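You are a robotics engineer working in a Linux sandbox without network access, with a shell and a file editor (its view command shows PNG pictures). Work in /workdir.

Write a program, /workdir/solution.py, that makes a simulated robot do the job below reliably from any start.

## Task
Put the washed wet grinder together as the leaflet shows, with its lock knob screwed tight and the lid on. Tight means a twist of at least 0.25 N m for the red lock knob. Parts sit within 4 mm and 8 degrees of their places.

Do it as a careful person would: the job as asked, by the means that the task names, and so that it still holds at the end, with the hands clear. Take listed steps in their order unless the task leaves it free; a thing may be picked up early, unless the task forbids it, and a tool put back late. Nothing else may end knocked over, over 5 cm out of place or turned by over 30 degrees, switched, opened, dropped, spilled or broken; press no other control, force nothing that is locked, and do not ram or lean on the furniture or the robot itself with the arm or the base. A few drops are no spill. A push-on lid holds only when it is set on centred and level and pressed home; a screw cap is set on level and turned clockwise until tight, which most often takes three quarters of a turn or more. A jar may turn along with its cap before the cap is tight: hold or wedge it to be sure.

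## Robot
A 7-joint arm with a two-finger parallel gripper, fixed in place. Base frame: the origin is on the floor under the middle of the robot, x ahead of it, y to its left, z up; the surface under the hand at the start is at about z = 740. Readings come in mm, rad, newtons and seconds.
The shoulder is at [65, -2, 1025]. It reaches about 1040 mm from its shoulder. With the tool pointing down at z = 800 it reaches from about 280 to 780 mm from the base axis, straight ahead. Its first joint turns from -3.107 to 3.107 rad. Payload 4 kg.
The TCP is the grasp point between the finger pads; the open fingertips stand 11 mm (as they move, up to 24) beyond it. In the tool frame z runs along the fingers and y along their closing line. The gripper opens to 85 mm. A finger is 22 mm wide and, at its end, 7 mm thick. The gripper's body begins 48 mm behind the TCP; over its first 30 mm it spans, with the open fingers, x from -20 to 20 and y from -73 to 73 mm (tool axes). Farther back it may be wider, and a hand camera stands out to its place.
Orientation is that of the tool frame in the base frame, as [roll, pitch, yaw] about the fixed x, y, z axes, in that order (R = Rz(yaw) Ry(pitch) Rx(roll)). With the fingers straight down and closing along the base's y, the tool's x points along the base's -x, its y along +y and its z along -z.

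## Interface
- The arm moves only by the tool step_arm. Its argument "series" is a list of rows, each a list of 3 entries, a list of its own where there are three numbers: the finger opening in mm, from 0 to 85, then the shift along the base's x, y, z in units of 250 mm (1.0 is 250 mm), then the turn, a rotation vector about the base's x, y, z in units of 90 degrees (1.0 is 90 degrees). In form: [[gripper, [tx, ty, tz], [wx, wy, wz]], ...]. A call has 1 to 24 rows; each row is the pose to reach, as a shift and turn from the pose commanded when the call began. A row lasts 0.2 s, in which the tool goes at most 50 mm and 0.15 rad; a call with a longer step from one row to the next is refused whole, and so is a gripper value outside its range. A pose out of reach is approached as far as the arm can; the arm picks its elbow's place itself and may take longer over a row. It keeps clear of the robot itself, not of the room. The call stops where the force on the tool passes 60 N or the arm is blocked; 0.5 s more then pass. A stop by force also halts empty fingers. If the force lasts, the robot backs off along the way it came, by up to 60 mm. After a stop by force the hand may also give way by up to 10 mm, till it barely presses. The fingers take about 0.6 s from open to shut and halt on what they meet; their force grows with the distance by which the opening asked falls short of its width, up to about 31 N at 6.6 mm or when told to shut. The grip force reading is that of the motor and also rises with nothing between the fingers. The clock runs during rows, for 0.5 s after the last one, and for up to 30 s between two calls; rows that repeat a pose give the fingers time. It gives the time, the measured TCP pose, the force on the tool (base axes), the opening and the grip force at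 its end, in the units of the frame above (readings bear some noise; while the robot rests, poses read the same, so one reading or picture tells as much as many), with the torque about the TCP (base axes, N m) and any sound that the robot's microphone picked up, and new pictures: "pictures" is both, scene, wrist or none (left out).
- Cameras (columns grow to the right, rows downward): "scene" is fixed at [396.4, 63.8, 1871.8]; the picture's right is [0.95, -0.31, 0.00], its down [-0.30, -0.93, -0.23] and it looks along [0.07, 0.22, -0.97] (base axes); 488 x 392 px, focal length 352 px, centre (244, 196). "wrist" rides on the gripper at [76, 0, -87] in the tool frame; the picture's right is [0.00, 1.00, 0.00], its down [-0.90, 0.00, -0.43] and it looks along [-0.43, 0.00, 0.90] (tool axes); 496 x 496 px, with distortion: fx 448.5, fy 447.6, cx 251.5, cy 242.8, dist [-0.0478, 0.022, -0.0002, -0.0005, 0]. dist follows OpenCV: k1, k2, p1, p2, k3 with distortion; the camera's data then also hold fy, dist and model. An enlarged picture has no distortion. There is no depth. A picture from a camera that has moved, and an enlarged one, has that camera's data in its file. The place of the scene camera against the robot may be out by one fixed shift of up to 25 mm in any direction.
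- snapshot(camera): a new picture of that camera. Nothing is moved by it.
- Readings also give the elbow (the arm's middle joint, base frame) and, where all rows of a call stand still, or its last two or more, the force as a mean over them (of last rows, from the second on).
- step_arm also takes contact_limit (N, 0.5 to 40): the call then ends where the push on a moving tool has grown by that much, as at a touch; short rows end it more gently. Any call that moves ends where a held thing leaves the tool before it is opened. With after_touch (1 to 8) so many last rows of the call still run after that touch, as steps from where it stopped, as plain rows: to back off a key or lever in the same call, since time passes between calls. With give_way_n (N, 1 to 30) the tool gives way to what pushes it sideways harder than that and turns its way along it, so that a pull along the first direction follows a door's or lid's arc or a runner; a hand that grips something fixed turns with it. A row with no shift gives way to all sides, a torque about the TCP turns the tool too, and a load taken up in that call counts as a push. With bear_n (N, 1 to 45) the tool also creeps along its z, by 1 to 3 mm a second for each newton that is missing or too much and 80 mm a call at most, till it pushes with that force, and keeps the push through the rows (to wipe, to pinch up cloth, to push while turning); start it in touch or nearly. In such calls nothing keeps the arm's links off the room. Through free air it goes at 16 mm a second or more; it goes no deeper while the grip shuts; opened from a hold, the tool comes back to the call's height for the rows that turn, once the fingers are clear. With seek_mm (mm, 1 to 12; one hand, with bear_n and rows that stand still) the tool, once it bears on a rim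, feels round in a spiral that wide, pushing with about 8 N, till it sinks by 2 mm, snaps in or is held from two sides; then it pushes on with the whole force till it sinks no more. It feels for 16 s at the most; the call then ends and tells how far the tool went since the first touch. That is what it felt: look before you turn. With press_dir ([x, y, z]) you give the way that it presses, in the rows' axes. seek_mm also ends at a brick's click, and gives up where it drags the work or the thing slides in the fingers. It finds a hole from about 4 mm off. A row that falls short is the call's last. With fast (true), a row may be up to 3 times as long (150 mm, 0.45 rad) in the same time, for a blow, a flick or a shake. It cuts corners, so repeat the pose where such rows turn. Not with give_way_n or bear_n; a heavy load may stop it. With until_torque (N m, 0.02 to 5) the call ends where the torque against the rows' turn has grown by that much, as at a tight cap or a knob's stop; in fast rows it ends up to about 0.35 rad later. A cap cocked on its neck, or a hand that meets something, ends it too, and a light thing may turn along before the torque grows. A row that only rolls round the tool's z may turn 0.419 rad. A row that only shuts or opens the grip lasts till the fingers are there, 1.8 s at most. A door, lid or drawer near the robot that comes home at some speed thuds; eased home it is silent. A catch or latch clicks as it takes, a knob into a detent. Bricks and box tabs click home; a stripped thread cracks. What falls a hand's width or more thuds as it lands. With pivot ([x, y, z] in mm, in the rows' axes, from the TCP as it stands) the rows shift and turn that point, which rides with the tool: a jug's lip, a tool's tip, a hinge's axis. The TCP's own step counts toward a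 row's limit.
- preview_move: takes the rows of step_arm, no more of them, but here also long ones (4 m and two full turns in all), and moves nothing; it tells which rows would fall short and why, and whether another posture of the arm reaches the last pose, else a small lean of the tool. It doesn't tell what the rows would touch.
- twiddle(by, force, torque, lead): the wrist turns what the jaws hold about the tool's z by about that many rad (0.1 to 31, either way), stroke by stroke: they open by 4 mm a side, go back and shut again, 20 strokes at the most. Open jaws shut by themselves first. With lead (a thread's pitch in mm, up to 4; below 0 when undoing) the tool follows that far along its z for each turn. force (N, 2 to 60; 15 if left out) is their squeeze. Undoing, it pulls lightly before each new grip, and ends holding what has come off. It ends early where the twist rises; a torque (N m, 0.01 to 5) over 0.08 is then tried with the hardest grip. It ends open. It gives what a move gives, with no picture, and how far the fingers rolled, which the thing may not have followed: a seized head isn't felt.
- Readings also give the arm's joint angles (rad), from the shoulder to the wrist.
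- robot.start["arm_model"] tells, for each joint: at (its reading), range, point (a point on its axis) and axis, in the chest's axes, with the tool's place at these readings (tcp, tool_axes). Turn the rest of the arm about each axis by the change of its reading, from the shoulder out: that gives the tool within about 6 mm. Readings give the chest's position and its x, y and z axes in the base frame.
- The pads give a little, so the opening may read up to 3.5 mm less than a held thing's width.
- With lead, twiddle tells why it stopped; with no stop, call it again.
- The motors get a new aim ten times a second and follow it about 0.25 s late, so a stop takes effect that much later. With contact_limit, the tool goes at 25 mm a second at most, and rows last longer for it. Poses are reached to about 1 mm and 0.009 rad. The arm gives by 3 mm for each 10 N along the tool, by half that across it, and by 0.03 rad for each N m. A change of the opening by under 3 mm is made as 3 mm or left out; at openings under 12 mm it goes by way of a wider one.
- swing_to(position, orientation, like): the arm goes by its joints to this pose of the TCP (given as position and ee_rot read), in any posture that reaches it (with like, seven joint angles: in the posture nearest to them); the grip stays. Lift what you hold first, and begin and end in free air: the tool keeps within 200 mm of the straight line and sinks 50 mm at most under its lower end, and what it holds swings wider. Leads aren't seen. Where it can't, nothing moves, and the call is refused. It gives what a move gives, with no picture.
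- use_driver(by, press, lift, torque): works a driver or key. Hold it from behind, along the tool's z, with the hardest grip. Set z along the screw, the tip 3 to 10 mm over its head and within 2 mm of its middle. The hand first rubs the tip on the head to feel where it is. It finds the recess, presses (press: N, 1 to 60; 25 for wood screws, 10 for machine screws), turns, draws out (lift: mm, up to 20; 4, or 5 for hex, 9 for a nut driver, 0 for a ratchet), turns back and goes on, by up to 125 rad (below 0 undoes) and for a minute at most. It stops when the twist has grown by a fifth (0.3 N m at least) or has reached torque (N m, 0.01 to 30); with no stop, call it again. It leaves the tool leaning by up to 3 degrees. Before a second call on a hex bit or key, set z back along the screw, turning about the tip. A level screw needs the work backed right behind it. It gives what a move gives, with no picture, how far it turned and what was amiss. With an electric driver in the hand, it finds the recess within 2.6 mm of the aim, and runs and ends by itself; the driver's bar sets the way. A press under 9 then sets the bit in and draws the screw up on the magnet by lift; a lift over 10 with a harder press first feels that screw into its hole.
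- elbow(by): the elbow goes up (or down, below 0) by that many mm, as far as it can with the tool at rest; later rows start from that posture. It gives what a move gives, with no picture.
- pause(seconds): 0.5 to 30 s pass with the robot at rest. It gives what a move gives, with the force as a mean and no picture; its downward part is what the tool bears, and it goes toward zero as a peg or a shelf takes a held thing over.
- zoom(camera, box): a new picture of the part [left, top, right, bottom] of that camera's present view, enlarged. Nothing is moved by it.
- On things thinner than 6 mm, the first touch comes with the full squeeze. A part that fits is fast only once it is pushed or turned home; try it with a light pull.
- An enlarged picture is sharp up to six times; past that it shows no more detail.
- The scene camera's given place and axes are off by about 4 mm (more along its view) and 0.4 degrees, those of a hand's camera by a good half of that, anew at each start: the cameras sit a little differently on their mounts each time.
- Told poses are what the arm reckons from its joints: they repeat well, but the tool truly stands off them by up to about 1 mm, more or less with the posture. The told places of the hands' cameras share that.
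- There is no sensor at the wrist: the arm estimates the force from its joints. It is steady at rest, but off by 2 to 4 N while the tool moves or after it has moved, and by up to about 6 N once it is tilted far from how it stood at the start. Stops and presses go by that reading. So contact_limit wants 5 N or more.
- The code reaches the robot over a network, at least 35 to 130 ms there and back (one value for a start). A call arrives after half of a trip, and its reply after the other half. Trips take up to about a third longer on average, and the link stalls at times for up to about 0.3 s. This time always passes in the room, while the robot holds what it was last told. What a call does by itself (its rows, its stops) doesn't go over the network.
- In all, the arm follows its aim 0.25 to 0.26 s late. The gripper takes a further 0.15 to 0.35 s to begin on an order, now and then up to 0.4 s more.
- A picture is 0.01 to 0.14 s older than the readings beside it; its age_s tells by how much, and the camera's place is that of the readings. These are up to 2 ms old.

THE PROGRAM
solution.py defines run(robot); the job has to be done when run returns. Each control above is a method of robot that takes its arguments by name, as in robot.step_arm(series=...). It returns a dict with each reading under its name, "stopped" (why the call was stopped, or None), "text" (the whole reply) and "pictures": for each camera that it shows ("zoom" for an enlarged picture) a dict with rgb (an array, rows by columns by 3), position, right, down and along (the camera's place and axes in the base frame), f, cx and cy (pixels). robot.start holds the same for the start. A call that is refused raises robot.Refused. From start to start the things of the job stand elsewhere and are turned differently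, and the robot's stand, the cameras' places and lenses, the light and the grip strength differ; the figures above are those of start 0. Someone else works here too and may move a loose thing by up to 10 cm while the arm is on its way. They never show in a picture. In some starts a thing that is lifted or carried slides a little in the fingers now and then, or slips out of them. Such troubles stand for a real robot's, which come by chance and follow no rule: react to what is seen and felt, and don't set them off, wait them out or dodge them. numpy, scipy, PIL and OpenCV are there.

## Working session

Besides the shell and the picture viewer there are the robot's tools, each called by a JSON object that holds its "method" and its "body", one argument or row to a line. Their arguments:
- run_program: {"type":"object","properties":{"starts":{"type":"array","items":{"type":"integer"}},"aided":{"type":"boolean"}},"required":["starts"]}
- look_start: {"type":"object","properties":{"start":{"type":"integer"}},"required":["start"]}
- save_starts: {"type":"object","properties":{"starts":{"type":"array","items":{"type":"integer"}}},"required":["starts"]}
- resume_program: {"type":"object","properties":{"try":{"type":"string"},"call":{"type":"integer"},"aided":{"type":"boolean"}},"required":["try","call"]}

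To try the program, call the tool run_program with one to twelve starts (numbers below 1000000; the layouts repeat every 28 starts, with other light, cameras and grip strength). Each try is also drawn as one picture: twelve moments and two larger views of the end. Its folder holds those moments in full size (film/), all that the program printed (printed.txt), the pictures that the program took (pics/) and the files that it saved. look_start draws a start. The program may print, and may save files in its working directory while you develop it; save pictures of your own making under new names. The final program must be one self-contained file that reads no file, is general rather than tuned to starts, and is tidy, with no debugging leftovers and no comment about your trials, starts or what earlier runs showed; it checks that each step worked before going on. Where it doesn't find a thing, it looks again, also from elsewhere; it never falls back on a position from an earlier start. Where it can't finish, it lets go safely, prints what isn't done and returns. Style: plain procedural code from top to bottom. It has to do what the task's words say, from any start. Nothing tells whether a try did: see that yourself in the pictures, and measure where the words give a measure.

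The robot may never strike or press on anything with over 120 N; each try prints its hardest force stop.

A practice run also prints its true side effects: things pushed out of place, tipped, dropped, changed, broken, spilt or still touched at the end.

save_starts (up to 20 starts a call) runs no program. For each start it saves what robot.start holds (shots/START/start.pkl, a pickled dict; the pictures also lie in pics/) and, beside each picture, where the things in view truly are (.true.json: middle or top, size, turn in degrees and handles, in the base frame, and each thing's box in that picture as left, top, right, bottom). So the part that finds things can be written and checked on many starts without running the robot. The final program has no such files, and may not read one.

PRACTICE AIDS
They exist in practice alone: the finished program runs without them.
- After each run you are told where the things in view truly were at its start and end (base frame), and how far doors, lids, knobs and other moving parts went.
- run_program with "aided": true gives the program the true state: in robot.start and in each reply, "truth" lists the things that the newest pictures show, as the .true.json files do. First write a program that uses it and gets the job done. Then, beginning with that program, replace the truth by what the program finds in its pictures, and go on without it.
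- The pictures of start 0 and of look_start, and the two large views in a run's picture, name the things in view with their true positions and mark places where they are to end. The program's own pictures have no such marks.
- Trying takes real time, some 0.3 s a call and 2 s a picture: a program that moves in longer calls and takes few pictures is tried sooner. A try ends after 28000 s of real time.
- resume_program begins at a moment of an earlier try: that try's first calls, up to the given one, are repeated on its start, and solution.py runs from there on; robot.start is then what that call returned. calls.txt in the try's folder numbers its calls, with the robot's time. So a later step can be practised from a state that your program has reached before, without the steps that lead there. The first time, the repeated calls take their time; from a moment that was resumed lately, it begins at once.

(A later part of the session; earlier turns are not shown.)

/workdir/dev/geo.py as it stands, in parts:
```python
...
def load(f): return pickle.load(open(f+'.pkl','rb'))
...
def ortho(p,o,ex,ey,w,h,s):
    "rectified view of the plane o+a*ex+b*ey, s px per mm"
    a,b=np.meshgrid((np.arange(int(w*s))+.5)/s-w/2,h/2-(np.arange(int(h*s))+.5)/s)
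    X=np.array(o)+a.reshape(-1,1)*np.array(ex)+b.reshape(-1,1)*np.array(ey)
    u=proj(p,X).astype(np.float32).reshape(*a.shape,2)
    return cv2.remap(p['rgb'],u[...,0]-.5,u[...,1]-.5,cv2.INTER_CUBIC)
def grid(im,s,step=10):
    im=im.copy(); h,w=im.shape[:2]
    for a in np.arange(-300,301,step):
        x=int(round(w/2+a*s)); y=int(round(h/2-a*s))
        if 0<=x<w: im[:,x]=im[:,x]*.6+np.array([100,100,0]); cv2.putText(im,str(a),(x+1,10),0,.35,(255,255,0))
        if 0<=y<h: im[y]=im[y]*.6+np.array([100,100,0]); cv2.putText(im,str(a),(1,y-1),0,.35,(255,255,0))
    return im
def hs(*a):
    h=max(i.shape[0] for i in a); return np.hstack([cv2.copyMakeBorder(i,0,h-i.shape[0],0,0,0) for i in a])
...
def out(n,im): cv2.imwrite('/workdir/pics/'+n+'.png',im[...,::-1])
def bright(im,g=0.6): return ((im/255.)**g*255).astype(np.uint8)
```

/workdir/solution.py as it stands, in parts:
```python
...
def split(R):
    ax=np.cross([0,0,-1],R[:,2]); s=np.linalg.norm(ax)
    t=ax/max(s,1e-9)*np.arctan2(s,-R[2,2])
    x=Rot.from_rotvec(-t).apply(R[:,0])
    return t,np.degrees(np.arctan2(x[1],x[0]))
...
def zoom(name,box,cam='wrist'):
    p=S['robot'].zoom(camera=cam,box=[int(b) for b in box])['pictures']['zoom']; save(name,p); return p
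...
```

View /workdir/pics/a.png

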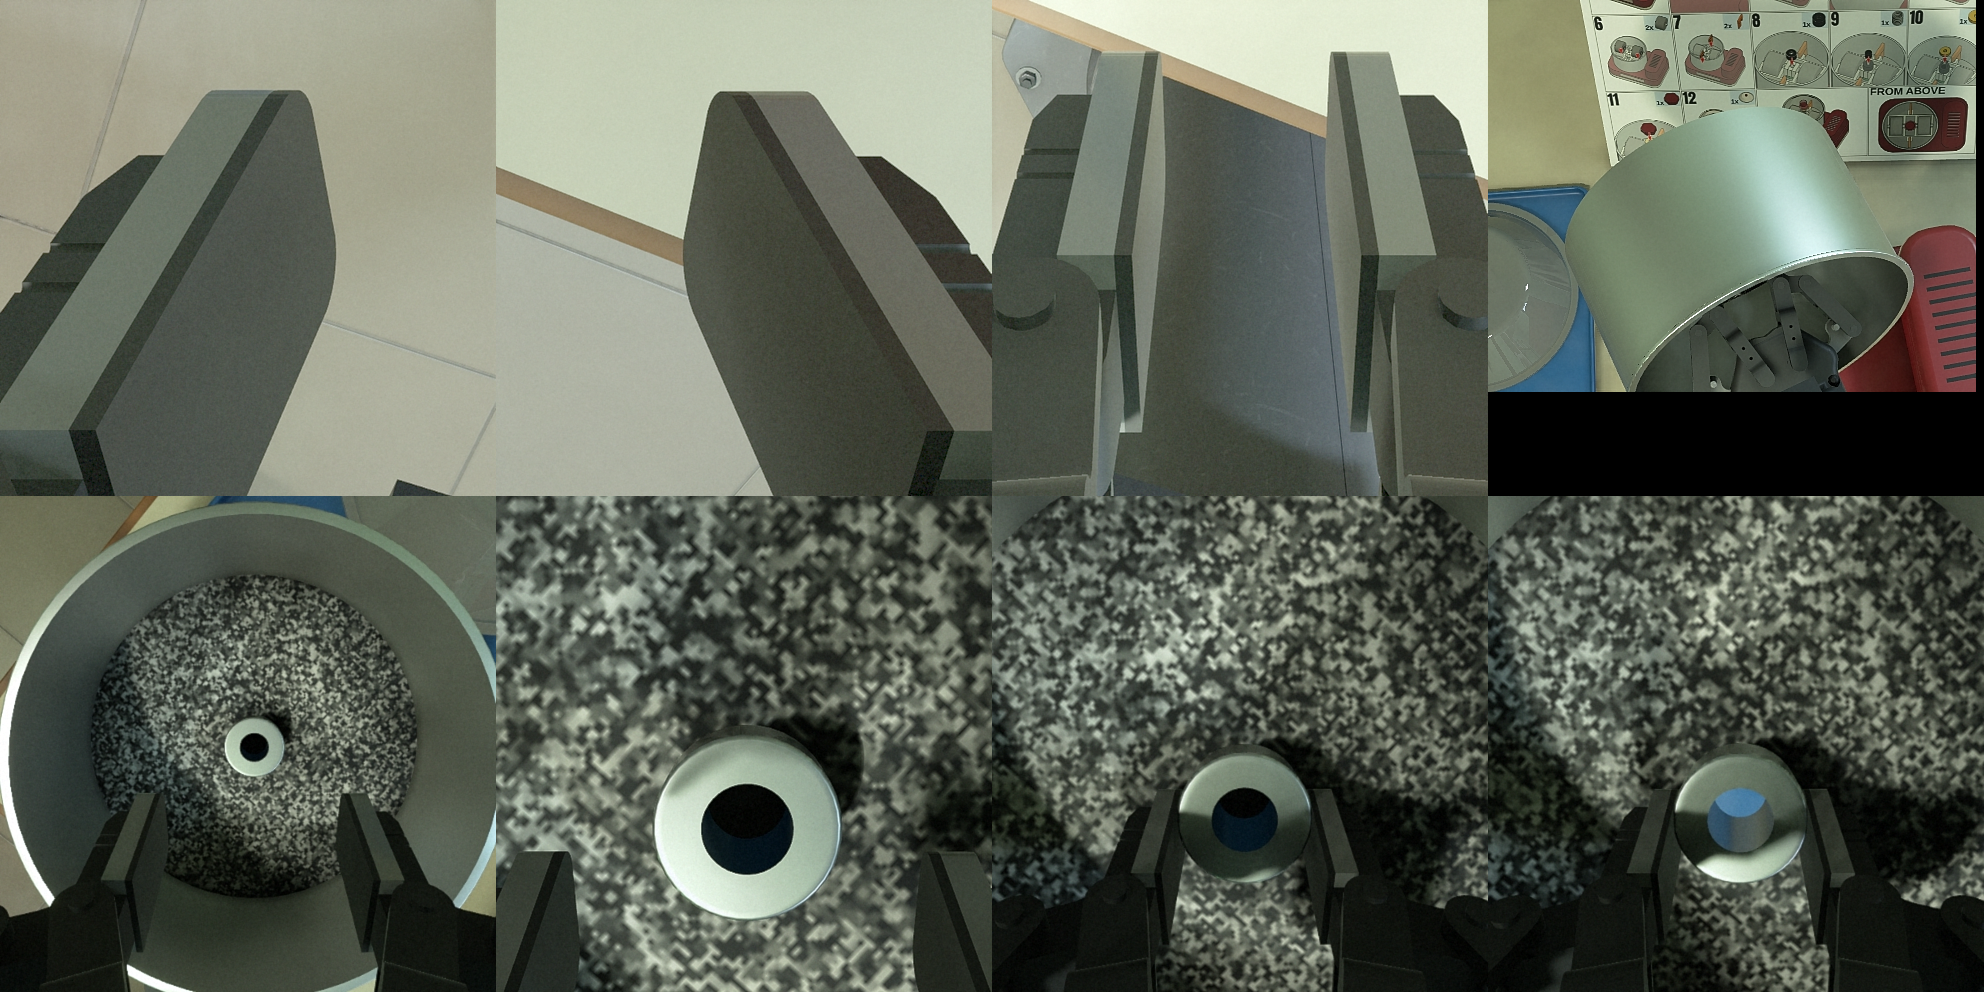

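```bash
cd /workdir/dev; cat > m4.py <<'E'
from geo import *
from scipy.spatial.transform import Rotation as Rot
d='../runs/007_start3/'
CR=np.array([[0,1,0],[-.9024,0,-.4309],[-.4309,0,.9024]]) # rows right, down, along in tool
def intool(n,off=(0,0,0)):
    p=dict(load(d+n)); p['position']=np.array([75.1,-.4,-87.6])+off; p['right'],p['down'],p['along']=CR; return p
for off in [(0,0,0)]:
    a=grid(bright(ortho(intool('fl',off),[11,-45,-5],[0,1,0],[0,0,1],24,56,14)),14,2)
    b=grid(bright(ortho(intool('fr',off),[11,45,-5],[0,1,0],[0,0,1],24,56,14)),14,2)
    c=grid(bright(ortho(intool('f20',off),[11,0,5],[0,1,0],[0,0,1],56,56,14)),14,2)
    e=grid(bright(ortho(intool('fl',off),[0,-42.65,-5],[1,0,0],[0,0,1],32,56,14)),14,2)
    out('a',hs(a,b,c,e))
E
python3 m4.py
```

```text
(no output)
```

View /workdir/pics/a.png

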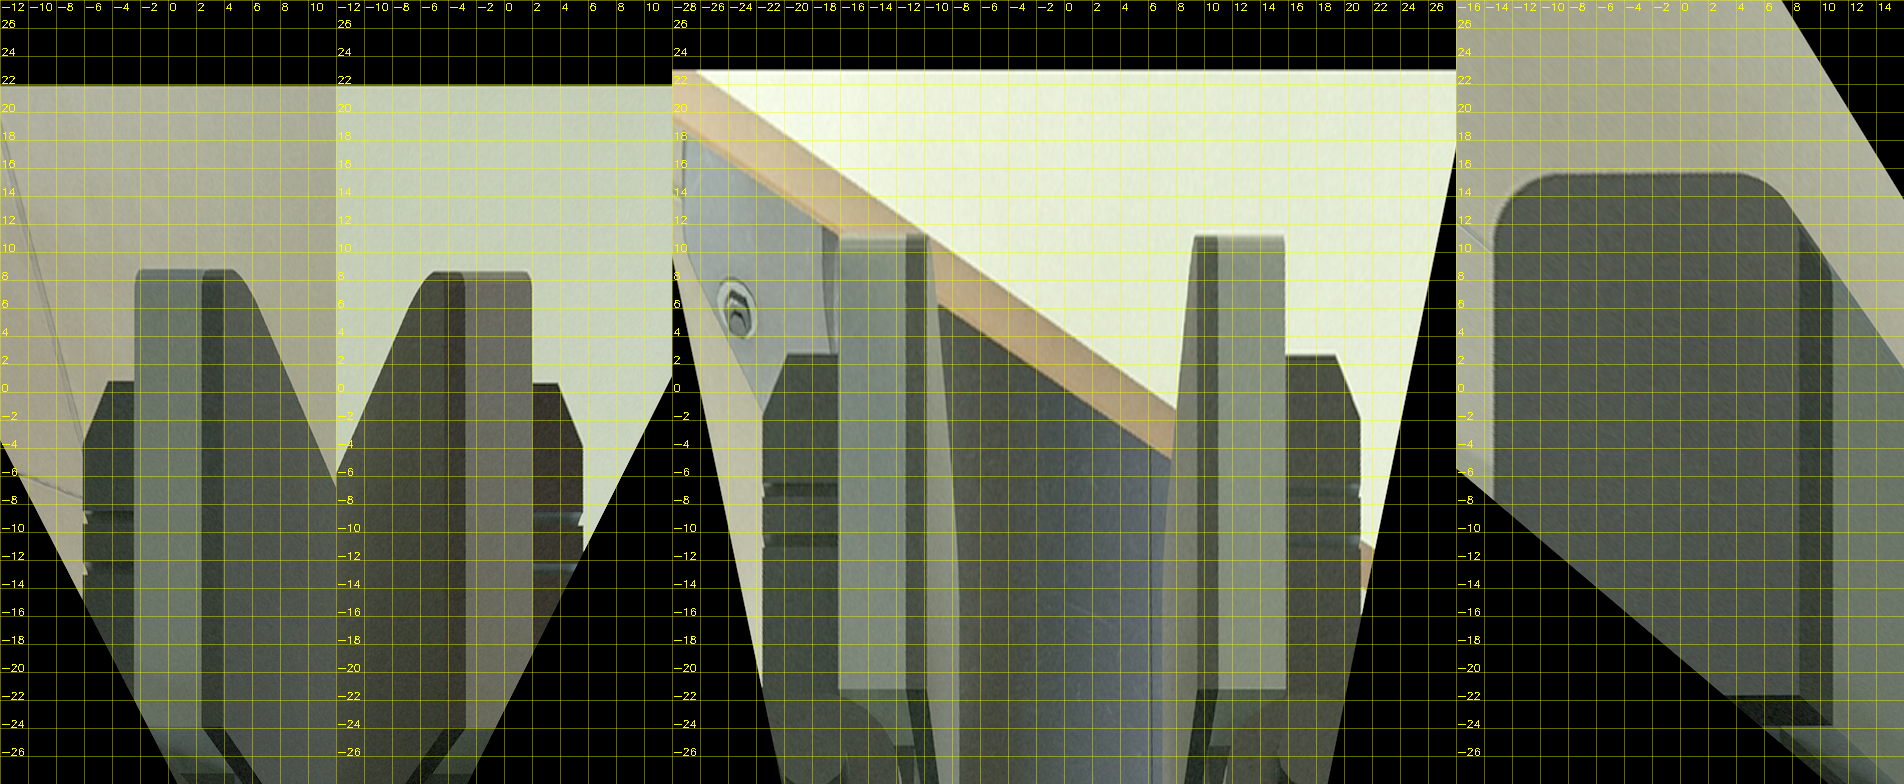

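```bash
mkdir -p /workdir/src; cd /workdir/src; cat > a_base.py <<'E'
"""Assemble the wet grinder in the order of its leaflet.

Lengths are in mm and angles in degrees. Poses are 4 x 4 matrices in the robot's base frame.
A part's own frame has its origin in the middle of its underside, with z up.
"""
import cv2
import numpy as np
from scipy.spatial.transform import Rotation

EX, EY, EZ = np.eye(3)
SHOULDER = np.array([62.0, 0.0, 1025.0])


class Unfinished(Exception):
    """A step could not be done."""


# ---------------------------------------------------------------- poses

def pose(at=(0, 0, 0), yaw=0.0, pitch=0.0, roll=0.0):
    T = np.eye(4)
    T[:3, :3] = Rotation.from_euler("xyz", [roll, pitch, yaw], degrees=True).as_matrix()
    T[:3, 3] = at
    return T


def nudge(step):
    """The pose of a small step: three shifts and a rotation vector."""
    T = np.eye(4)
    T[:3, :3] = Rotation.from_rotvec(step[3:], degrees=True).as_matrix()
    T[:3, 3] = step[:3]
    return T


def step_of(T):
    return np.r_[T[:3, 3], Rotation.from_matrix(T[:3, :3]).as_rotvec(degrees=True)]


def inv(T):
    return np.linalg.inv(T)


def apply(T, points):
    return np.asarray(points, float) @ T[:3, :3].T + T[:3, 3]


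def shifted(T, by):
    return pose(by) @ T


def wrap(angle, period=360.0):
    return (angle + period / 2) % period - period / 2


def heading(v):
    return np.degrees(np.arctan2(v[1], v[0]))


def toward(yaw):
    return np.array([np.cos(np.radians(yaw)), np.sin(np.radians(yaw)), 0.0])


def azimuth(point):
    return heading(point - SHOULDER)


def yaw_of(T):
    return heading(T[:3, 0])


def tilt_of(T):
    return np.degrees(np.arccos(np.clip(T[2, 2], -1, 1)))


def hand(at, yaw, lean=0.0):
    """Fingers down, with the camera on the side of yaw; lean points the fingers to that side."""
    return pose(at, yaw, -lean, 180.0)


E
cat > b_shapes.py <<'E'
# ---------------------------------------------------------------- shapes

def circle(radius, z, n=48):
    a = np.linspace(0, 2 * np.pi, n + 1)
    return np.c_[radius * np.cos(a), radius * np.sin(a), np.full(n + 1, float(z))]


def rectangle(x0, x1, y0, y1, z):
    return np.array([[x0, y0, z], [x1, y0, z], [x1, y1, z], [x0, y1, z], [x0, y0, z]], float)


def rounded(x0, x1, y0, y1, radius, z):
    arc = circle(radius, z, 24)
    centres = [(x1 - radius, y1 - radius), (x0 + radius, y1 - radius),
               (x0 + radius, y0 + radius), (x1 - radius, y0 + radius)]
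    line = np.vstack([arc[6 * k:6 * k + 7] + [x, y, 0] for k, (x, y) in enumerate(centres)])
    return np.vstack([line, line[:1]])


def prism(line, z0, z1):
    """The convex solid over a closed anticlockwise line, as rows [n, d] with n.p <= d inside."""
    along = np.diff(line[:, :2], axis=0)
    keep = np.linalg.norm(along, axis=1) > 1e-6
    n = np.c_[along[keep, 1], -along[keep, 0]] / np.linalg.norm(along[keep], axis=1)[:, None]
    sides = np.c_[n, np.zeros(len(n)), (n * line[:-1][keep, :2]).sum(1)]
    return np.vstack([sides, [[0, 0, 1, z1], [0, 0, -1, -z0]]])


def block(x0, x1, y0, y1, z0, z1):
    return prism(rectangle(x0, x1, y0, y1, 0), z0, z1)


def cylinder(radius, z0, z1):
    return prism(circle(radius, 0, 20), z0, z1)


def placed(T, solid):
    return solid * [1, 1, 1, -1] @ inv(T) * [1, 1, 1, -1]


def block_edges(x0, x1, y0, y1, z0, z1):
    low, high = rectangle(x0, x1, y0, y1, z0), rectangle(x0, x1, y0, y1, z1)
    return [low, high] + [np.array([a, b]) for a, b in zip(low[:4], high[:4])]


def shape(lines, solids=(), rods=(), gap=1.5):
    """Points along the sharp edges, the solids that may hide them, and rods (end, end, radius)."""
    points, tangents = [], []
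    for line in map(np.asarray, lines):
        way = np.r_[0, np.cumsum(np.linalg.norm(np.diff(line, axis=0), axis=1))]
        n = max(2, int(way[-1] / gap))
        s = (np.arange(n) + 0.5) * way[-1] / n
        at = lambda s: np.stack([np.interp(s, way, c) for c in line.T], 1)
        along = at(s + gap / 3) - at(s - gap / 3)
        points.append(at(s))
        tangents.append(along / np.linalg.norm(along, axis=1)[:, None])
    return dict(points=np.vstack(points), tangents=np.vstack(tangents), solids=list(solids), rods=list(rods), gap=gap)


def ring(outer, inner, height):
    return shape([circle(outer, height), circle(inner, height), circle(inner, height)[::-1], circle(outer, 0)],
                 [cylinder(outer, 0, height)], [(0 * EZ, height * EZ, outer)])


def fingertip(opening):
    """How far the fingertips stand beyond the TCP."""
    return np.sqrt(57.5 ** 2 - (opening / 2 - 5.5) ** 2) - 33.0


def finger_solids(opening):
    h, tip = opening / 2, fingertip(opening)
    solids = [block(-21, 21, -75, 75, -100, -47)]
    for side in (pose(), pose(yaw=180)):
        solids += [placed(side, block(-12, 12, h - 0.6, h + 7.5, tip - 38.5, tip + 0.6)),
                   placed(side, block(-9, 9, h, h + 14, tip - 40, tip - 5)),
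                   placed(side, block(-16, 16, h, h + 33, -60, tip - 36))]
    return solids


def finger_shape(opening):
    tip = fingertip(opening)
    lines = []
    for side in (-1, 1):
        y = side * (opening / 2 + np.array([0, 1.55, 6.55]))
        lines += [[(11, v, tip - 36), (11, v, tip - 6)] for v in y]
        lines += [[(11, y[0], tip - 37.5), (11, y[2], tip - 37.5)],
                  [(-11, y[0], tip - 20), (-11, y[0], tip - 6)],
                  [(-5.5, y[0], tip), (5.5, y[0], tip)],
                  [(10.3, y[0], tip - 2.45), (10.3, y[2], tip - 2.45)]]
    return shape(lines, gap=0.8)


E
cat > c_fit.py <<'E'
# ---------------------------------------------------------------- fitting shapes to pictures

def make_view(picture, correction=None, opening=None):
    """A picture with its camera's pose; for the wrist camera also the pose of the tool."""
    camera = np.eye(4)
    axes = np.stack([picture[k] for k in ("right", "down", "along")], 1)
    camera[:3, :3] = Rotation.from_matrix(axes).as_matrix()
    camera[:3, 3] = picture["position"]
    rgb = picture["rgb"].astype(np.float32)
    view = dict(camera=camera, rgb=rgb, log=np.log(rgb + 14), hiders=[],
                focal=np.array([picture["f"], picture.get("fy", picture["f"])]),
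                centre=np.array([picture["cx"], picture["cy"]]) - 0.5,
                dist=picture.get("dist", np.zeros(5)))
    if correction is not None:
        view["tool"] = camera @ inv(CAMERA_IN_TOOL)
        view["camera"] = camera @ correction
        view["hiders"] = [placed(view["tool"], s) for s in finger_solids(opening)]
    return view


def project(view, points):
    local = apply(inv(view["camera"]), points)
    depth = np.maximum(local[..., 2], 1e-3)
    x, y = local[..., 0] / depth, local[..., 1] / depth
    k1, k2, p1, p2, k3 = view["dist"]
    r2 = np.minimum(x * x + y * y, 1.5)
    gain = 1 + r2 * (k1 + r2 * (k2 + r2 * k3))
    bent = np.stack([x * gain + 2 * p1 * x * y + p2 * (r2 + 2 * x * x),
                     y * gain + 2 * p2 * x * y + p1 * (r2 + 2 * y * y)], -1)
    return bent * view["focal"] + view["centre"]


def in_picture(view, pixels, margin=2):
    h, w = view["rgb"].shape[:2]
    return ((pixels >= margin) & (pixels <= np.array([w, h]) - 1 - margin)).all(-1)


def sample(image, pixels):
    pixels = np.clip(pixels, -9, 9999).astype(np.float32)
    return cv2.remap(image, pixels[..., 0], pixels[..., 1], cv2.INTER_LINEAR, borderMode=cv2.BORDER_REPLICATE)


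def hidden(points, eye, solids):
    """Which of the points a solid hides from the eye."""
    out = np.zeros(len(points), bool)
    for solid in solids:
        room = solid[:, 3] - 0.12 - points @ solid[:, :3].T
        rate = (eye - points) @ solid[:, :3].T
        t = room / np.where(np.abs(rate) < 1e-9, 1e-9, rate)
        enter = np.maximum(np.where(rate < -1e-9, t, 0).max(1), 0)
        leave = np.minimum(np.where(rate >= -1e-9, t, 1).min(1), 1)
        out |= leave > enter
    return out


def outline(form, T, view):
    """The shape's edge points that the view shows, with their tangents, in the shape's frame."""
    eye = apply(inv(T), view["camera"][:3, 3])
    points, tangents = [form["points"]], [form["tangents"]]
    for a, b, radius in form["rods"]:
        length = np.linalg.norm(b - a)
        axis = (b - a) / length
        out = eye - a - axis * ((eye - a) @ axis)
        far = np.linalg.norm(out)
        if far > 1.3 * radius:
            c = radius / far
            n = max(2, int(length / form["gap"]))
            line = a + np.outer((np.arange(n) + 0.5) / n, b - a)
            for side in (-1, 1):
                points.append(line + radius / far * (c * out + side * np.sqrt(1 - c * c) * np.cross(axis, out)))
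                tangents.append(np.tile(axis, (n, 1)))
    points, tangents = np.vstack(points), np.vstack(tangents)
    world = apply(T, points)
    seen = in_picture(view, project(view, world), 4) & ~hidden(points, eye, form["solids"])
    seen &= ~hidden(world, view["camera"][:3, 3], view["hiders"])
    return points[seen], tangents[seen]


def edge_profiles(form, T, view, reach, blur):
    """For each visible edge point: how strong an edge the picture has at each distance across it."""
    points, tangents = outline(form, T, view)
    if len(points) < 6:
        return None
    world = apply(T, points)
    pixels = project(view, world)
    along = project(view, apply(T, points + 0.1 * tangents)) - pixels
    along /= np.linalg.norm(along, axis=1)[:, None] + 1e-12
    across = along[:, ::-1] * [-1, 1]
    pixel = np.median(apply(inv(view["camera"]), world)[:, 2]) / view["focal"][0]
    blur = max(0.9, blur / pixel)
    n = int(reach / pixel + 3 * blur + 2)
    offsets = np.arange(-n, n + 1.0)
    line = pixels[:, None] + offsets[None, :, None] * across[:, None]
    spread = max(1.5, min(5.0, 0.5 * form["gap"] / pixel))
    profile = np.mean([sample(view["log"], line + s * spread * along[:, None]) for s in np.linspace(-1, 1, 5)], 0)
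    if form.get("by_hue"):
        profile = profile - profile.mean(2, keepdims=True)
    x = np.arange(-int(3 * blur), int(3 * blur) + 1)
    kernel = x * np.exp(-0.5 * (x / blur) ** 2)
    contrast = np.linalg.norm(cv2.filter2D(profile, -1, (kernel / kernel[x > 0].sum())[None]), axis=2)
    contrast *= in_picture(view, line, 1)
    rates = [((project(view, apply(T @ nudge(0.01 * e), points)) - pixels) * across).sum(1) for e in np.eye(6)]
    return dict(contrast=contrast, offsets=offsets * pixel, rates=np.stack(rates, 1) * pixel / 0.01, pixel=pixel)


def nearest_edges(found, reach):
    """The distance to the most likely edge at each point, and a weight between 0 and 1."""
    c, offsets = found["contrast"], found["offsets"]
    peak = (c[:, 1:-1] >= c[:, :-2]) & (c[:, 1:-1] > c[:, 2:])
    strength = c[:, 1:-1] ** 2 / (c[:, 1:-1] ** 2 + 0.1 ** 2) * peak
    liking = (strength + 0.4 * np.minimum(c[:, 1:-1], 1) * peak) * np.exp(-0.5 * (offsets[1:-1] / reach) ** 2)
    rows, k = np.arange(len(c)), liking.argmax(1)
    a, b, d = c[rows, k], c[rows, k + 1], c[rows, k + 2]
    fine = np.clip(0.5 * (a - d) / np.minimum(a - 2 * b + d, -1e-9), -0.5, 0.5)
    return offsets[k + 1] + fine * found["pixel"], strength[rows, k]


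def best_step(form, T, views, spans):
    """Tries a grid of steps within the spans and gives the one that lays the most points on edges."""
    found = [edge_profiles(form, T, v, 1, 0.1) for v in views]
    if not any(found):
        return np.zeros(6)
    travel = np.asarray(spans) * np.sqrt(np.mean(np.vstack([f["rates"] for f in found if f]) ** 2, 0))
    coarse = 0.3
    while np.prod(2 * np.ceil(travel / coarse) + 1) > 6000:
        coarse *= 1.15
    axes = [np.linspace(-s, s, 2 * int(np.ceil(t / coarse)) + 1) for s, t in zip(spans, travel)]
    steps = np.stack(np.meshgrid(*axes), -1).reshape(-1, 6)
    total = np.zeros(len(steps))
    for view in views:
        f = edge_profiles(form, T, view, 1.6 * np.linalg.norm(travel), 0.4 * coarse)
        if f:
            strength = f["contrast"] / (f["contrast"] + 0.15)
            k = np.round((steps @ f["rates"].T - f["offsets"][0]) / f["pixel"]).astype(int)
            total += strength[np.arange(len(strength)), np.clip(k, 0, strength.shape[1] - 1)].sum(1)
    return steps[np.argmax(total)]


def fit(form, T, views, doubt, spans=None, reach=1.2):
    """Moves the shape onto the pictures' edges; doubt says how unsure each of the six numbers of T is.

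    Gives the pose and the share of the shape's visible edge that the pictures bear out.
    """
    start, share = T, 0.0
    if spans is not None:
        T = T @ nudge(best_step(form, T, views, spans))
    stiffness = np.diag(1 / np.maximum(doubt, 1e-3) ** 2)
    for width in reach * np.array([1, 0.7, 0.5, 0.35, 0.25, 0.25]):
        rates, errors, weights, widths = [], [], [], []
        for view in views:
            f = edge_profiles(form, T, view, 2.5 * width, 0.2 * width)
            if f:
                near = max(width, 1.2 * f["pixel"])
                error, weight = nearest_edges(f, near)
                rates.append(f["rates"])
                errors.append(error)
                weights.append(weight)
                widths.append(np.full(len(error), near))
        if not rates:
            return T, 0.0
        rates, errors, weights, widths = np.vstack(rates), *map(np.concatenate, (errors, weights, widths))
        step, gone = np.zeros(6), step_of(inv(start) @ T)
        for _ in range(4):
            agree = weights / (1 + ((errors - rates @ step) / (0.7 * widths)) ** 2) ** 2
            weighted = rates.T * agree / (1.5 * widths) ** 2
            step = np.linalg.solve(weighted @ rates + stiffness, weighted @ errors - stiffness @ gone)
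        T = T @ nudge(step)
        share = np.mean(weights * (np.abs(errors - rates @ step) < 1.2 * widths))
    return T, share


def calibrate(views, opening):
    """The correction to the wrist camera's told place that puts the fingers where they are seen."""
    for view in views:
        view["hiders"] = []
    tool = views[0]["tool"]
    seen, share = fit(finger_shape(opening), tool, views, [3, 3, 3, 0.1, 0.1, 0.1], [5, 5, 5, 0, 0, 0], 0.8)
    return inv(CAMERA_IN_TOOL) @ inv(seen) @ tool @ CAMERA_IN_TOOL, share


E
python3 - <<'E'
import re
s=open('/workdir/src/a_base.py').read()
s+='''CAMERA_IN_TOOL = pose((75.1, -0.4, -87.6), 90.0, 0.0, -25.52)


'''
open('/workdir/src/a_base.py','w').write(s)
E
cat > ../dev/core.py <<'E'
import pickle, sys, os, glob
for _f in sorted(glob.glob('/workdir/src/[a-e]_*.py')): exec(compile(open(_f).read(),_f,'exec'))
np.set_printoptions(precision=2,suppress=True,linewidth=160)
from geo import load, hs, vs, out, bright, grid
def draw(view,items,g=0.7,crop=None,sc=1):
    im=cv2.resize(bright(view['rgb'],g),None,fx=sc,fy=sc,interpolation=cv2.INTER_CUBIC)
    for k,(form,T) in enumerate(items):
        p,_=outline(form,T,view)
        for u in project(view,apply(T,p)): cv2.circle(im,tuple(int(x) for x in np.round(((u+.5)*sc-.5)*8)),6,[(255,0,255),(0,255,255),(255,255,0)][k%3],-1,cv2.LINE_AA,3)
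    return im
def orth(view,o,ex,ey,w,h,s,g=0.7,step=5):
    a,b=np.meshgrid((np.arange(int(w*s))+.5)/s-w/2,h/2-(np.arange(int(h*s))+.5)/s)
    X=np.array(o)+a[...,None]*np.array(ex)+b[...,None]*np.array(ey)
    return grid(bright(sample(view['rgb'],project(view,X)),g),s,step)
E
cd ../dev; cat > t1.py <<'E'
from core import *
import time
print(CAMERA_IN_TOOL)
d='../runs/007_start3/'
for names,w in [(['fl','fr'],85.3),(['f85'],85.3),(['f20'],20.0),(['h0'],50.4)]:
    V=[make_view(load(d+n),np.eye(4),w) for n in names]
    t=time.time(); C,sh=calibrate(V,w); print(names,(CAMERA_IN_TOOL@C-CAMERA_IN_TOOL)[:3,3],step_of(C),sh,time.time()-t)
res=[]
for s in range(30):
    D=pickle.load(open(f'../shots/{s}/start.pkl','rb')); V=[make_view(D['pictures']['wrist'],np.eye(4),D['grip_width'])]
    C,sh=calibrate(V,85.3); res.append(np.r_[(CAMERA_IN_TOOL@C-CAMERA_IN_TOOL)[:3,3],step_of(C)[3:],sh, step_of(inv(V[0]['tool'])@pose(D['position'],*np.degrees(D['ee_rot'][::-1])))])
res=np.array(res); print(res[:,:7].T); print(res.mean(0),res.std(0))
E
python3 t1.py
```

```text
[[  0.    -0.9   -0.43  75.1 ]
 [  1.     0.     0.    -0.4 ]
 [ -0.    -0.43   0.9  -87.6 ]
 [  0.     0.     0.     1.  ]]
['fl', 'fr'] [ 2.77  0.18 -0.2 ] [ 0.18 -2.41 -1.38  0.02 -0.   -0.07] 0.97634494 0.05602383613586426
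['f85'] [2.66 0.14 0.  ] [ 0.14 -2.4  -1.14  0.02 -0.   -0.03] 0.94985074 0.043964385986328125
['f20'] [2.23 0.09 0.52] [ 0.09 -2.24 -0.49  0.02  0.02 -0.01] 0.9712458 0.03350710868835449
['h0'] [2.57 0.14 0.16] [ 0.14 -2.39 -0.97  0.01  0.   -0.01] 0.95410925 0.0274658203125
[[-0.84  0.14  1.41  2.69  0.96  2.34  0.28 -0.68  1.53 -0.16  2.2   1.88 -0.24 -2.33  2.82  0.41  1.75  1.4   3.44  2.32  0.81  0.09 -0.77 -1.14 -0.85  2.34
  -0.55  1.57  3.01  2.66]
 [-0.09  0.06  0.31  0.13 -0.17  0.56  1.14  1.62  0.94  0.15  0.27  0.68 -1.06  1.08  0.25 -0.35 -0.04  1.81  0.42  1.72  0.7   0.66 -0.19 -0.26  0.73  0.76
  -0.43  0.63  1.88  1.64]
 [-0.62 -2.96 -4.56  0.    0.38 -4.12 -0.17 -1.03  1.2  -0.33 -0.86  0.06  1.31  4.63 -1.47 -1.06 -3.66  0.72  1.2   0.9  -1.2   4.04  2.25  1.24 -0.1  -5.08
  -2.13  0.97  1.93 -4.47]
 [ 0.01 -0.01  0.01 -0.    0.01 -0.01  0.01  0.01 -0.01 -0.01 -0.01 -0.01 -0.01 -0.    0.    0.01  0.01  0.   -0.01  0.01 -0.   -0.01 -0.   -0.01  0.    0.01
  -0.02  0.   -0.    0.  ]
 [-0.04  0.01 -0.02  0.    0.02  0.02  0.01  0.04  0.03  0.01 -0.02 -0.03  0.01  0.   -0.01 -0.01  0.   -0.04  0.01  0.03  0.01  0.02  0.03 -0.05  0.03  0.01
  -0.01 -0.08 -0.04 -0.01]
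 [-0.03  0.06 -0.08 -0.01  0.05  0.07  0.03  0.05  0.02  0.02 -0.01 -0.01  0.03  0.    0.02 -0.    0.02 -0.04  0.02  0.07  0.04  0.02  0.02 -0.08  0.04 -0.01
   0.01 -0.07 -0.05 -0.04]
 [ 0.96  0.94  0.96  0.86  0.92  0.88  0.92  0.9   0.9   0.9   0.88  0.97  0.9   0.93  0.89  0.88  0.91  0.96  0.95  0.95  0.92  0.93  0.89  0.94  0.79  0.94
   0.88  0.97  0.88  0.88]]
[ 0.95  0.52 -0.43 -0.   -0.    0.01  0.91  0.08 -0.07 -0.06 -0.01 -0.03 -0.01] [1.46 0.72 2.36 0.01 0.03 0.04 0.04 0.2  0.16 0.15 0.08 0.05 0.06]
```

```bash
cd /workdir/src; sed -i 's/np.sqrt(57.5 \*\* 2 - (opening \/ 2 - 5.5) \*\* 2) - 33.0/np.sqrt(58.5 ** 2 - (opening \/ 2 - 5.5) ** 2) - 34.3/' b_shapes.py; cat > f_arm.py <<'E'
# ---------------------------------------------------------------- the arm and its cameras

def tool_pose(arm):
    reading = arm["reading"]
    return pose(reading["position"], *np.degrees(reading["ee_rot"][::-1]))


def opening(arm):
    return arm["reading"]["grip_width"]


def send(arm, poses, **options):
    """One call of step_arm through the given poses. Tells whether it ran to its end."""
    now = tool_pose(arm)
    rows = []
    for T in poses:
        turn = Rotation.from_matrix(T[:3, :3] @ now[:3, :3].T).as_rotvec(degrees=True)
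        rows.append([float(arm["grip"]), ((T[:3, 3] - now[:3, 3]) / 250).tolist(), (turn / 90).tolist()])
    arm["reading"] = arm["robot"].step_arm(series=rows, **options)
    return not arm["reading"]["stopped"]


def lean_and_yaw(T):
    """Splits the tool's attitude into a lean from the vertical (a rotation vector) and a yaw."""
    axis = np.cross(-EZ, T[:3, 2])
    sine = np.linalg.norm(axis)
    lean = axis / max(sine, 1e-9) * np.degrees(np.arctan2(sine, -T[2, 2]))
    return lean, heading(Rotation.from_rotvec(-lean, degrees=True).apply(T[:3, 0]))


def wrist_turn(T):
    """About what the last joint reads at this pose."""
    return wrap(lean_and_yaw(T)[1] - azimuth(T[:3, 3] - 310 * T[:3, 2]))


def move(arm, goal, stride=35.0, turn=6.0, **options):
    """A straight move, turning the way round that the wrist allows. Tells whether nothing stopped it."""
    start = tool_pose(arm)
    (lean0, yaw0), (lean1, yaw1) = lean_and_yaw(start), lean_and_yaw(goal)
    spin = wrap(yaw1 - yaw0)
    if abs(spin) > 25:
        spin += 360 * round((wrist_turn(goal) - wrist_turn(start) - spin) / 360)
    way = goal[:3, 3] - start[:3, 3]
    n = int(max(1, np.ceil(np.linalg.norm(way) / stride), np.ceil((abs(spin) + np.linalg.norm(lean1 - lean0)) / turn)))
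    poses = []
    for s in np.arange(1, n + 1) / n:
        T = nudge(np.r_[0, 0, 0, lean0 + s * (lean1 - lean0)]) @ hand((0, 0, 0), yaw0 + s * spin)
        poses.append(shifted(T, start[:3, 3] + s * way))
    return all(send(arm, poses[k:k + 22], **options) for k in range(0, n, 22))


def grip(arm, width):
    arm["grip"] = width
    send(arm, [tool_pose(arm)] * 3)
    return opening(arm)


def swing(arm, goal):
    """Goes to the pose with the elbow up and the wrist mid-range."""
    like = np.radians([azimuth(goal[:3, 3]), 25, 0, 80, 0, 75, wrist_turn(goal)])
    angles = Rotation.from_matrix(goal[:3, :3]).as_euler("xyz")
    arm["reading"] = arm["robot"].swing_to(position=goal[:3, 3].tolist(), orientation=angles.tolist(), like=like.tolist())


def wrist_view(arm, box=None):
    if box is None:
        picture = arm["robot"].snapshot(camera="wrist")["pictures"]["wrist"]
    else:
        picture = arm["robot"].zoom(camera="wrist", box=[int(v) for v in box])["pictures"]["zoom"]
    return make_view(picture, arm["correction"], opening(arm))


def close_view(arm, point, radius):
    """An enlarged picture of the ball of that radius round the point."""
    view = dict(arm["lens"], camera=tool_pose(arm) @ CAMERA_IN_TOOL @ arm["correction"])
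    size = view["rgb"].shape[0]
    half = np.clip(radius * view["focal"][0] / max(apply(inv(view["camera"]), point)[2], 50), 42, size / 2)
    middle = np.clip(project(view, point), half, size - half)
    return wrist_view(arm, np.r_[middle - half, middle + half])


def aimed_at(point, yaw, lean, distance):
    """The tool's pose at which the wrist camera looks at the point from that distance."""
    T = hand((0, 0, 0), yaw, lean)
    return shifted(T, point - apply(T @ CAMERA_IN_TOOL, distance * EZ))


E
cat > ../dev/dbg.py <<'E'
import pickle
np.set_printoptions(precision=2,suppress=True,linewidth=200)
_n=[0]; _log=open('log.txt','a')
def log(*a):
    print(*a,file=_log); _log.flush()
def keep(name,view):
    v={k:x for k,x in view.items() if k!='log'}; v['rgb']=v['rgb'].astype(np.uint8); pickle.dump(v,open(name+'.pkl','wb')); return view
def show(arm,tag=''):
    r=arm['reading']; log(tag,r['t'],r['position'],'F',r['wrist_force'],'M',r['moment'],'g',r['grip_width'],r['finger_force'],'J',np.round(r['joint angles'],1),[l[:150] for l in r['text'].split('\n') if l.split(':')[0] not in ('t','position','ee_rot','wrist_force','moment','grip_width','finger_force','joint angles','elbow','chest position','chest axes','mean force') and not l.startswith('joints allow')])
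def truths(arm,*names,cams=('scene','wrist')):
    o=[]
    for cam in cams:
        t=arm['robot'].snapshot(camera=cam).get('truth') or []
        t=t['things'] if isinstance(t,dict) else t
        for x in t:
            if any(n in x['name'] for n in names) and not any(y['name']==x['name'] and np.linalg.norm(np.array(y['centre'])-x['centre'])<5 for y in o): o.append(x)
    return o
def begin(robot):
    arm=dict(robot=robot,reading=robot.start,grip=85,correction=np.eye(4)); arm['lens']=make_view(robot.start['pictures']['wrist']); return arm
E
cat >> ../dev/core.py <<'E'
def lv(f):
    v=pickle.load(open(f+'.pkl','rb')); v['rgb']=v['rgb'].astype(np.float32); v['log']=np.log(v['rgb']+14); return v
def rays(view,u):
    K=np.array([[view['focal'][0],0,view['centre'][0]],[0,view['focal'][1],view['centre'][1]],[0,0,1]])
    n=cv2.undistortPoints(np.atleast_2d(u).astype(float)[:,None],K,np.array(view['dist'],float))[:,0]
    return np.c_[n,np.ones(len(n))]@view['camera'][:3,:3].T
def onz(view,u,z):
    d=rays(view,u); c=view['camera'][:3,3]; return c+d*((z-c[2])/d[:,2])[:,None]
E
cat > ../dev/e4.py <<'E'
def run(robot):
    arm=begin(robot)
    swing(arm,hand((450,100,1100),10))
    arm['correction'],sh=calibrate([wrist_view(arm,[0,290,150,440]),wrist_view(arm,[346,290,496,440])],85.3); log(step_of(arm['correction']),sh)
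    def res(goal,tag):
        v=wrist_view(arm,[200,200,300,300]); e=lambda T: np.r_[T[:3,3]-goal[:3,3],step_of(T@inv(goal))[3:]]
        log(tag,'cam',e(v['tool']),'read',e(tool_pose(arm)))
    g=hand((640,75,1030),7,19)
    for k in range(4): move(arm,g); res(g,'hover')
    for d in [(0.5,0,0),(0,0.5,0),(-1,0,0),(0,0,-10),(0,0,-10)]:
        g=shifted(g,d); move(arm,g,1.5,contact_limit=8); res(g,str(d))
    for k in range(2): move(arm,g); res(g,'again')
    def look(name,pt,yaw,lean,dist,rad):
        pt=np.array(pt,float); g=aimed_at(pt,yaw,lean,dist); move(arm,g); show(arm,name); keep(name,wrist_view(arm))
        if rad: keep(name+'z',close_view(arm,pt,rad))
    look('b0',[648,27,825],0,25,450,0)
    look('b1',[648,27,825],0,5,420,0)
    look('b2',[648,-90,880],0,25,280,120)
    look('b3',[648,27,800],120,-15,350,0)
    move(arm,hand((550,250,1050),20))
    look('l0',[792,404,800],29,40,300,40)
    look('l1',[792,404,800],170,-45,300,40)
    move(arm,hand((550,250,1050),20));move(arm,hand((550,-250,1050),-20))
    look('t0',[650,-365,750],-25,25,450,0)
    look('c0',[790,-335,760],-20,30,250,100)
    look('k0',[710,-473,760],-35,30,200,35)
    move(arm,hand((550,-350,950),-20))
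    look('k1',[710,-473,760],170,-40,220,35)
    look('s0',[671,-280,784],170,-35,220,60)
    move(arm,hand((550,-350,950),-20))
    look('s1',[671,-280,784],0,25,220,60)
    look('s2',[671,-280,784],90,-25,220,60)
    look('p0',[570,-292,765],-20,15,170,55)
    look('p1',[485,-300,755],-20,15,190,70)
    look('p2',[600,-475,753],-40,15,150,25)
    # wiper
    move(arm,hand((506,-400,900),0)); grip(arm,25); keep('w0',close_view(arm,np.array([506,-400,790.]),50))
    move(arm,hand((506,-400,814),0),10); grip(arm,0); show(arm,'wiper'); keep('w1',wrist_view(arm))
    move(arm,hand((506,-400,900),0),10); keep('w2',wrist_view(arm)); show(arm,'wiper')
    move(arm,hand((520,0,1150),0)); move(arm,pose((560,0,1450),0,0,90),turn=4)
    show(arm,'up'); sc=make_view(robot.snapshot(camera='scene')['pictures']['scene']); u=project(sc,apply(tool_pose(arm),[0,0,30]))
    keep('w3',make_view(robot.zoom(camera='scene',box=[int(x) for x in np.r_[u-55,u+55]])['pictures']['zoom'])); pickle.dump(tool_pose(arm),open('w3T.pkl','wb'))
E
cd ..; cat > mk.sh <<'E'
#!/bin/bash
cd /workdir; cat src/[a-y]_*.py dev/dbg.py "$@" > solution.py
E
chmod +x mk.sh; ./mk.sh dev/e4.py
```

```text
(no output)
```

{"method": "run_program", "body": {
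  "starts": [3]
}}

```text
start 3: the program crashed; ended at 120 s after 91 calls; force stops 0; side effects: grinder wiper is still touched; picture: runs/008_start3/film.png
truly, at the start (base frame, mm): grinder base middle [648.0, 27.0, 859.0], turned -86.0 degrees; black drive coupling middle [485.0, -265.0, 751.0], turned -90.0 degrees; grinder drum middle [548.0, 413.0, 806.0], turned -92.0 degrees; green washer middle [485.0, -335.0, 749.0], turned -90.0 degrees; roller cradle middle [790.0, -335.0, 761.0], turned -90.0 degrees; black sleeve middle [570.0, -260.0, 754.0], turned -90.0 degrees; coil spring middle [570.0, -325.0, 755.0], turned -90.0 degrees; brass collar middle [600.0, -475.0, 748.0], turned -90.0 degrees; clear drum lid middle [792.0, 404.0, 783.0], turned -92.0 degrees; roller stone middle [671.0, -280.0, 784.0], turned -90.0 degrees; orange wiper middle [506.0, -400.0, 777.0], turned -90.0 degrees; roller stone middle [671.0, -400.0, 784.0], turned -90.0 degrees; orange wiper middle [506.0, -470.0, 777.0], turned -90.0 degrees; red lock knob middle [710.0, -473.0, 756.0], turned -90.0 degrees
truly, at the end (base frame, mm): grinder base middle [648.0, 27.0, 859.0], turned -86.0 degrees; black drive coupling middle [485.0, -265.0, 751.0], turned -90.0 degrees; grinder drum middle [548.0, 413.0, 806.0], turned -92.0 degrees; green washer middle [485.0, -335.0, 749.0], turned -90.0 degrees; roller cradle middle [790.0, -335.0, 761.0], turned -90.0 degrees; black sleeve middle [570.0, -260.0, 754.0], turned -90.0 degrees; coil spring middle [570.0, -325.0, 755.0], turned -90.0 degrees; brass collar middle [600.0, -475.0, 748.0], turned -90.0 degrees; clear drum lid middle [792.0, 404.0, 783.0], turned -92.0 degrees; roller stone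 middle [671.0, -280.0, 784.0], turned -90.0 degrees; orange wiper middle [539.0, -21.0, 1246.0], turned -90.0 degrees; roller stone middle [672.0, -400.0, 784.0], turned -90.0 degrees; orange wiper middle [507.0, -473.0, 777.0], turned -94.0 degrees; red lock knob middle [711.0, -473.0, 756.0], turned -90.0 degrees
Traceback (most recent call last):
  File "solution.py", line 500, in run
    move(arm,hand((520,0,1150),0)); move(arm,pose((560,0,1450),0,0,90),turn=4)
                                    ~~~~^^^^^^^^^^^^^^^^^^^^^^^^^^^^^^^^^^^^^^
  File "solution.py", line 403, in move
    return all(send(arm, poses[k:k + 22], **options) for k in range(0, n, 22))
  File "solution.py", line 403, in <genexpr>
    return all(send(arm, poses[k:k + 22], **options) for k in range(0, n, 22))
               ~~~~^^^^^^^^^^^^^^^^^^^^^^^^^^^^^^^^^
  File "solution.py", line 373, in send
    arm["reading"] = arm["robot"].step_arm(series=rows, **options)
                     ~~~~~~~~~~~~~~~~~~~~~^^^^^^^^^^^^^^^^^^^^^^^^
Refused: row 1 steps farther than a row can; nothing moved
```

```bash
cd /workdir/dev; cut -c1-230 ../runs/008_start3/log.txt | grep -v '^[a-z][0-9] .*\[\]$'; cat > m5.py <<'E'
from core import *
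d='../runs/008_start3/'
L=lambda n: bright(lv(d+n)['rgb'],.8)
out('a',vs(hs(*map(L,['b0','b1','b3','t0'])),hs(*map(L,['l0z','l1z','k0z','k1z'])),hs(*map(L,['s0z','s2z','w0','w2']))))
E
python3 m5.py
```

```text
[ 0.09 -2.32 -1.14  0.03  0.01 -0.03] 0.9536889
hover cam [-0.11 -0.41 -1.06  0.08  0.3  -0.15] read [ 0.2  -0.8  -0.6   0.03  0.44 -0.15]
hover cam [ 0.02  1.09 -0.37 -0.01 -0.41 -0.13] read [-0.2   1.2  -0.4  -0.05 -0.32 -0.15]
hover cam [-0.36 -0.47  0.5   0.52  0.04  0.36] read [-0.3  -0.6   0.4   0.45  0.15  0.38]
hover cam [-0.24 -0.1   0.4   0.03  0.11 -0.15] read [-0.3  -0.2   0.3  -0.05  0.2  -0.13]
(0.5, 0, 0) cam [ 1.05  0.55  0.22 -0.04 -0.42 -0.13] read [ 0.8   0.6   0.3  -0.05 -0.32  0.02]
(0, 0.5, 0) cam [-0.32 -0.2  -0.81  0.04  0.1  -0.14] read [-0.1  -0.3  -0.9  -0.06  0.2  -0.08]
(-1, 0, 0) cam [-0.37 -0.33  0.37  0.01  0.07 -0.18] read [-0.5  -0.3   0.3  -0.06  0.2  -0.08]
(0, 0, -10) cam [ 0.51  0.5   0.13 -0.02 -0.4  -0.15] read [ 0.5   0.4   0.1  -0.05 -0.32 -0.15]
(0, 0, -10) cam [-0.01 -0.23 -0.13  0.05  0.06  0.33] read [-0.4  -0.1   0.   -0.    0.21  0.4 ]
again cam [-0.27  0.03  0.29 -0.02 -0.46 -0.2 ] read [-0.2   0.    0.4  -0.03 -0.43 -0.15]
again cam [-0.04 -0.25 -1.14  0.05  0.05 -0.18] read [-0.3  -0.1  -1.1  -0.05  0.2  -0.19]
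b1 24.1 [711.4, 26.8, 1130.5] F [1.1, 0.3, 0.7] M [-0.09, 0.15, 0.19] g 85.3 0.1 J [ 0.   1.  -0.1  0.1  0.1  2.  -0. ] ['out of reach, approached as far as the arm can: row 4 (row 4: joint 4 at its end (1 is at the shoulder); sho
wiper 110.4 [505.0, -402.4, 814.4] F [0.5, -3.9, 0.9] M [-0.05, 0.1, 0.3] g 8.1 35.5 J [-0.7  0.9  0.1  1.2 -0.1  1.   0.8] []
wiper 112.9 [507.0, -397.4, 899.7] F [1.2, -2.0, 0.6] M [0.2, 0.2, 0.3] g 8.1 35.6 J [-0.7  0.8  0.1  1.1 -0.1  1.2  0.8] []
```

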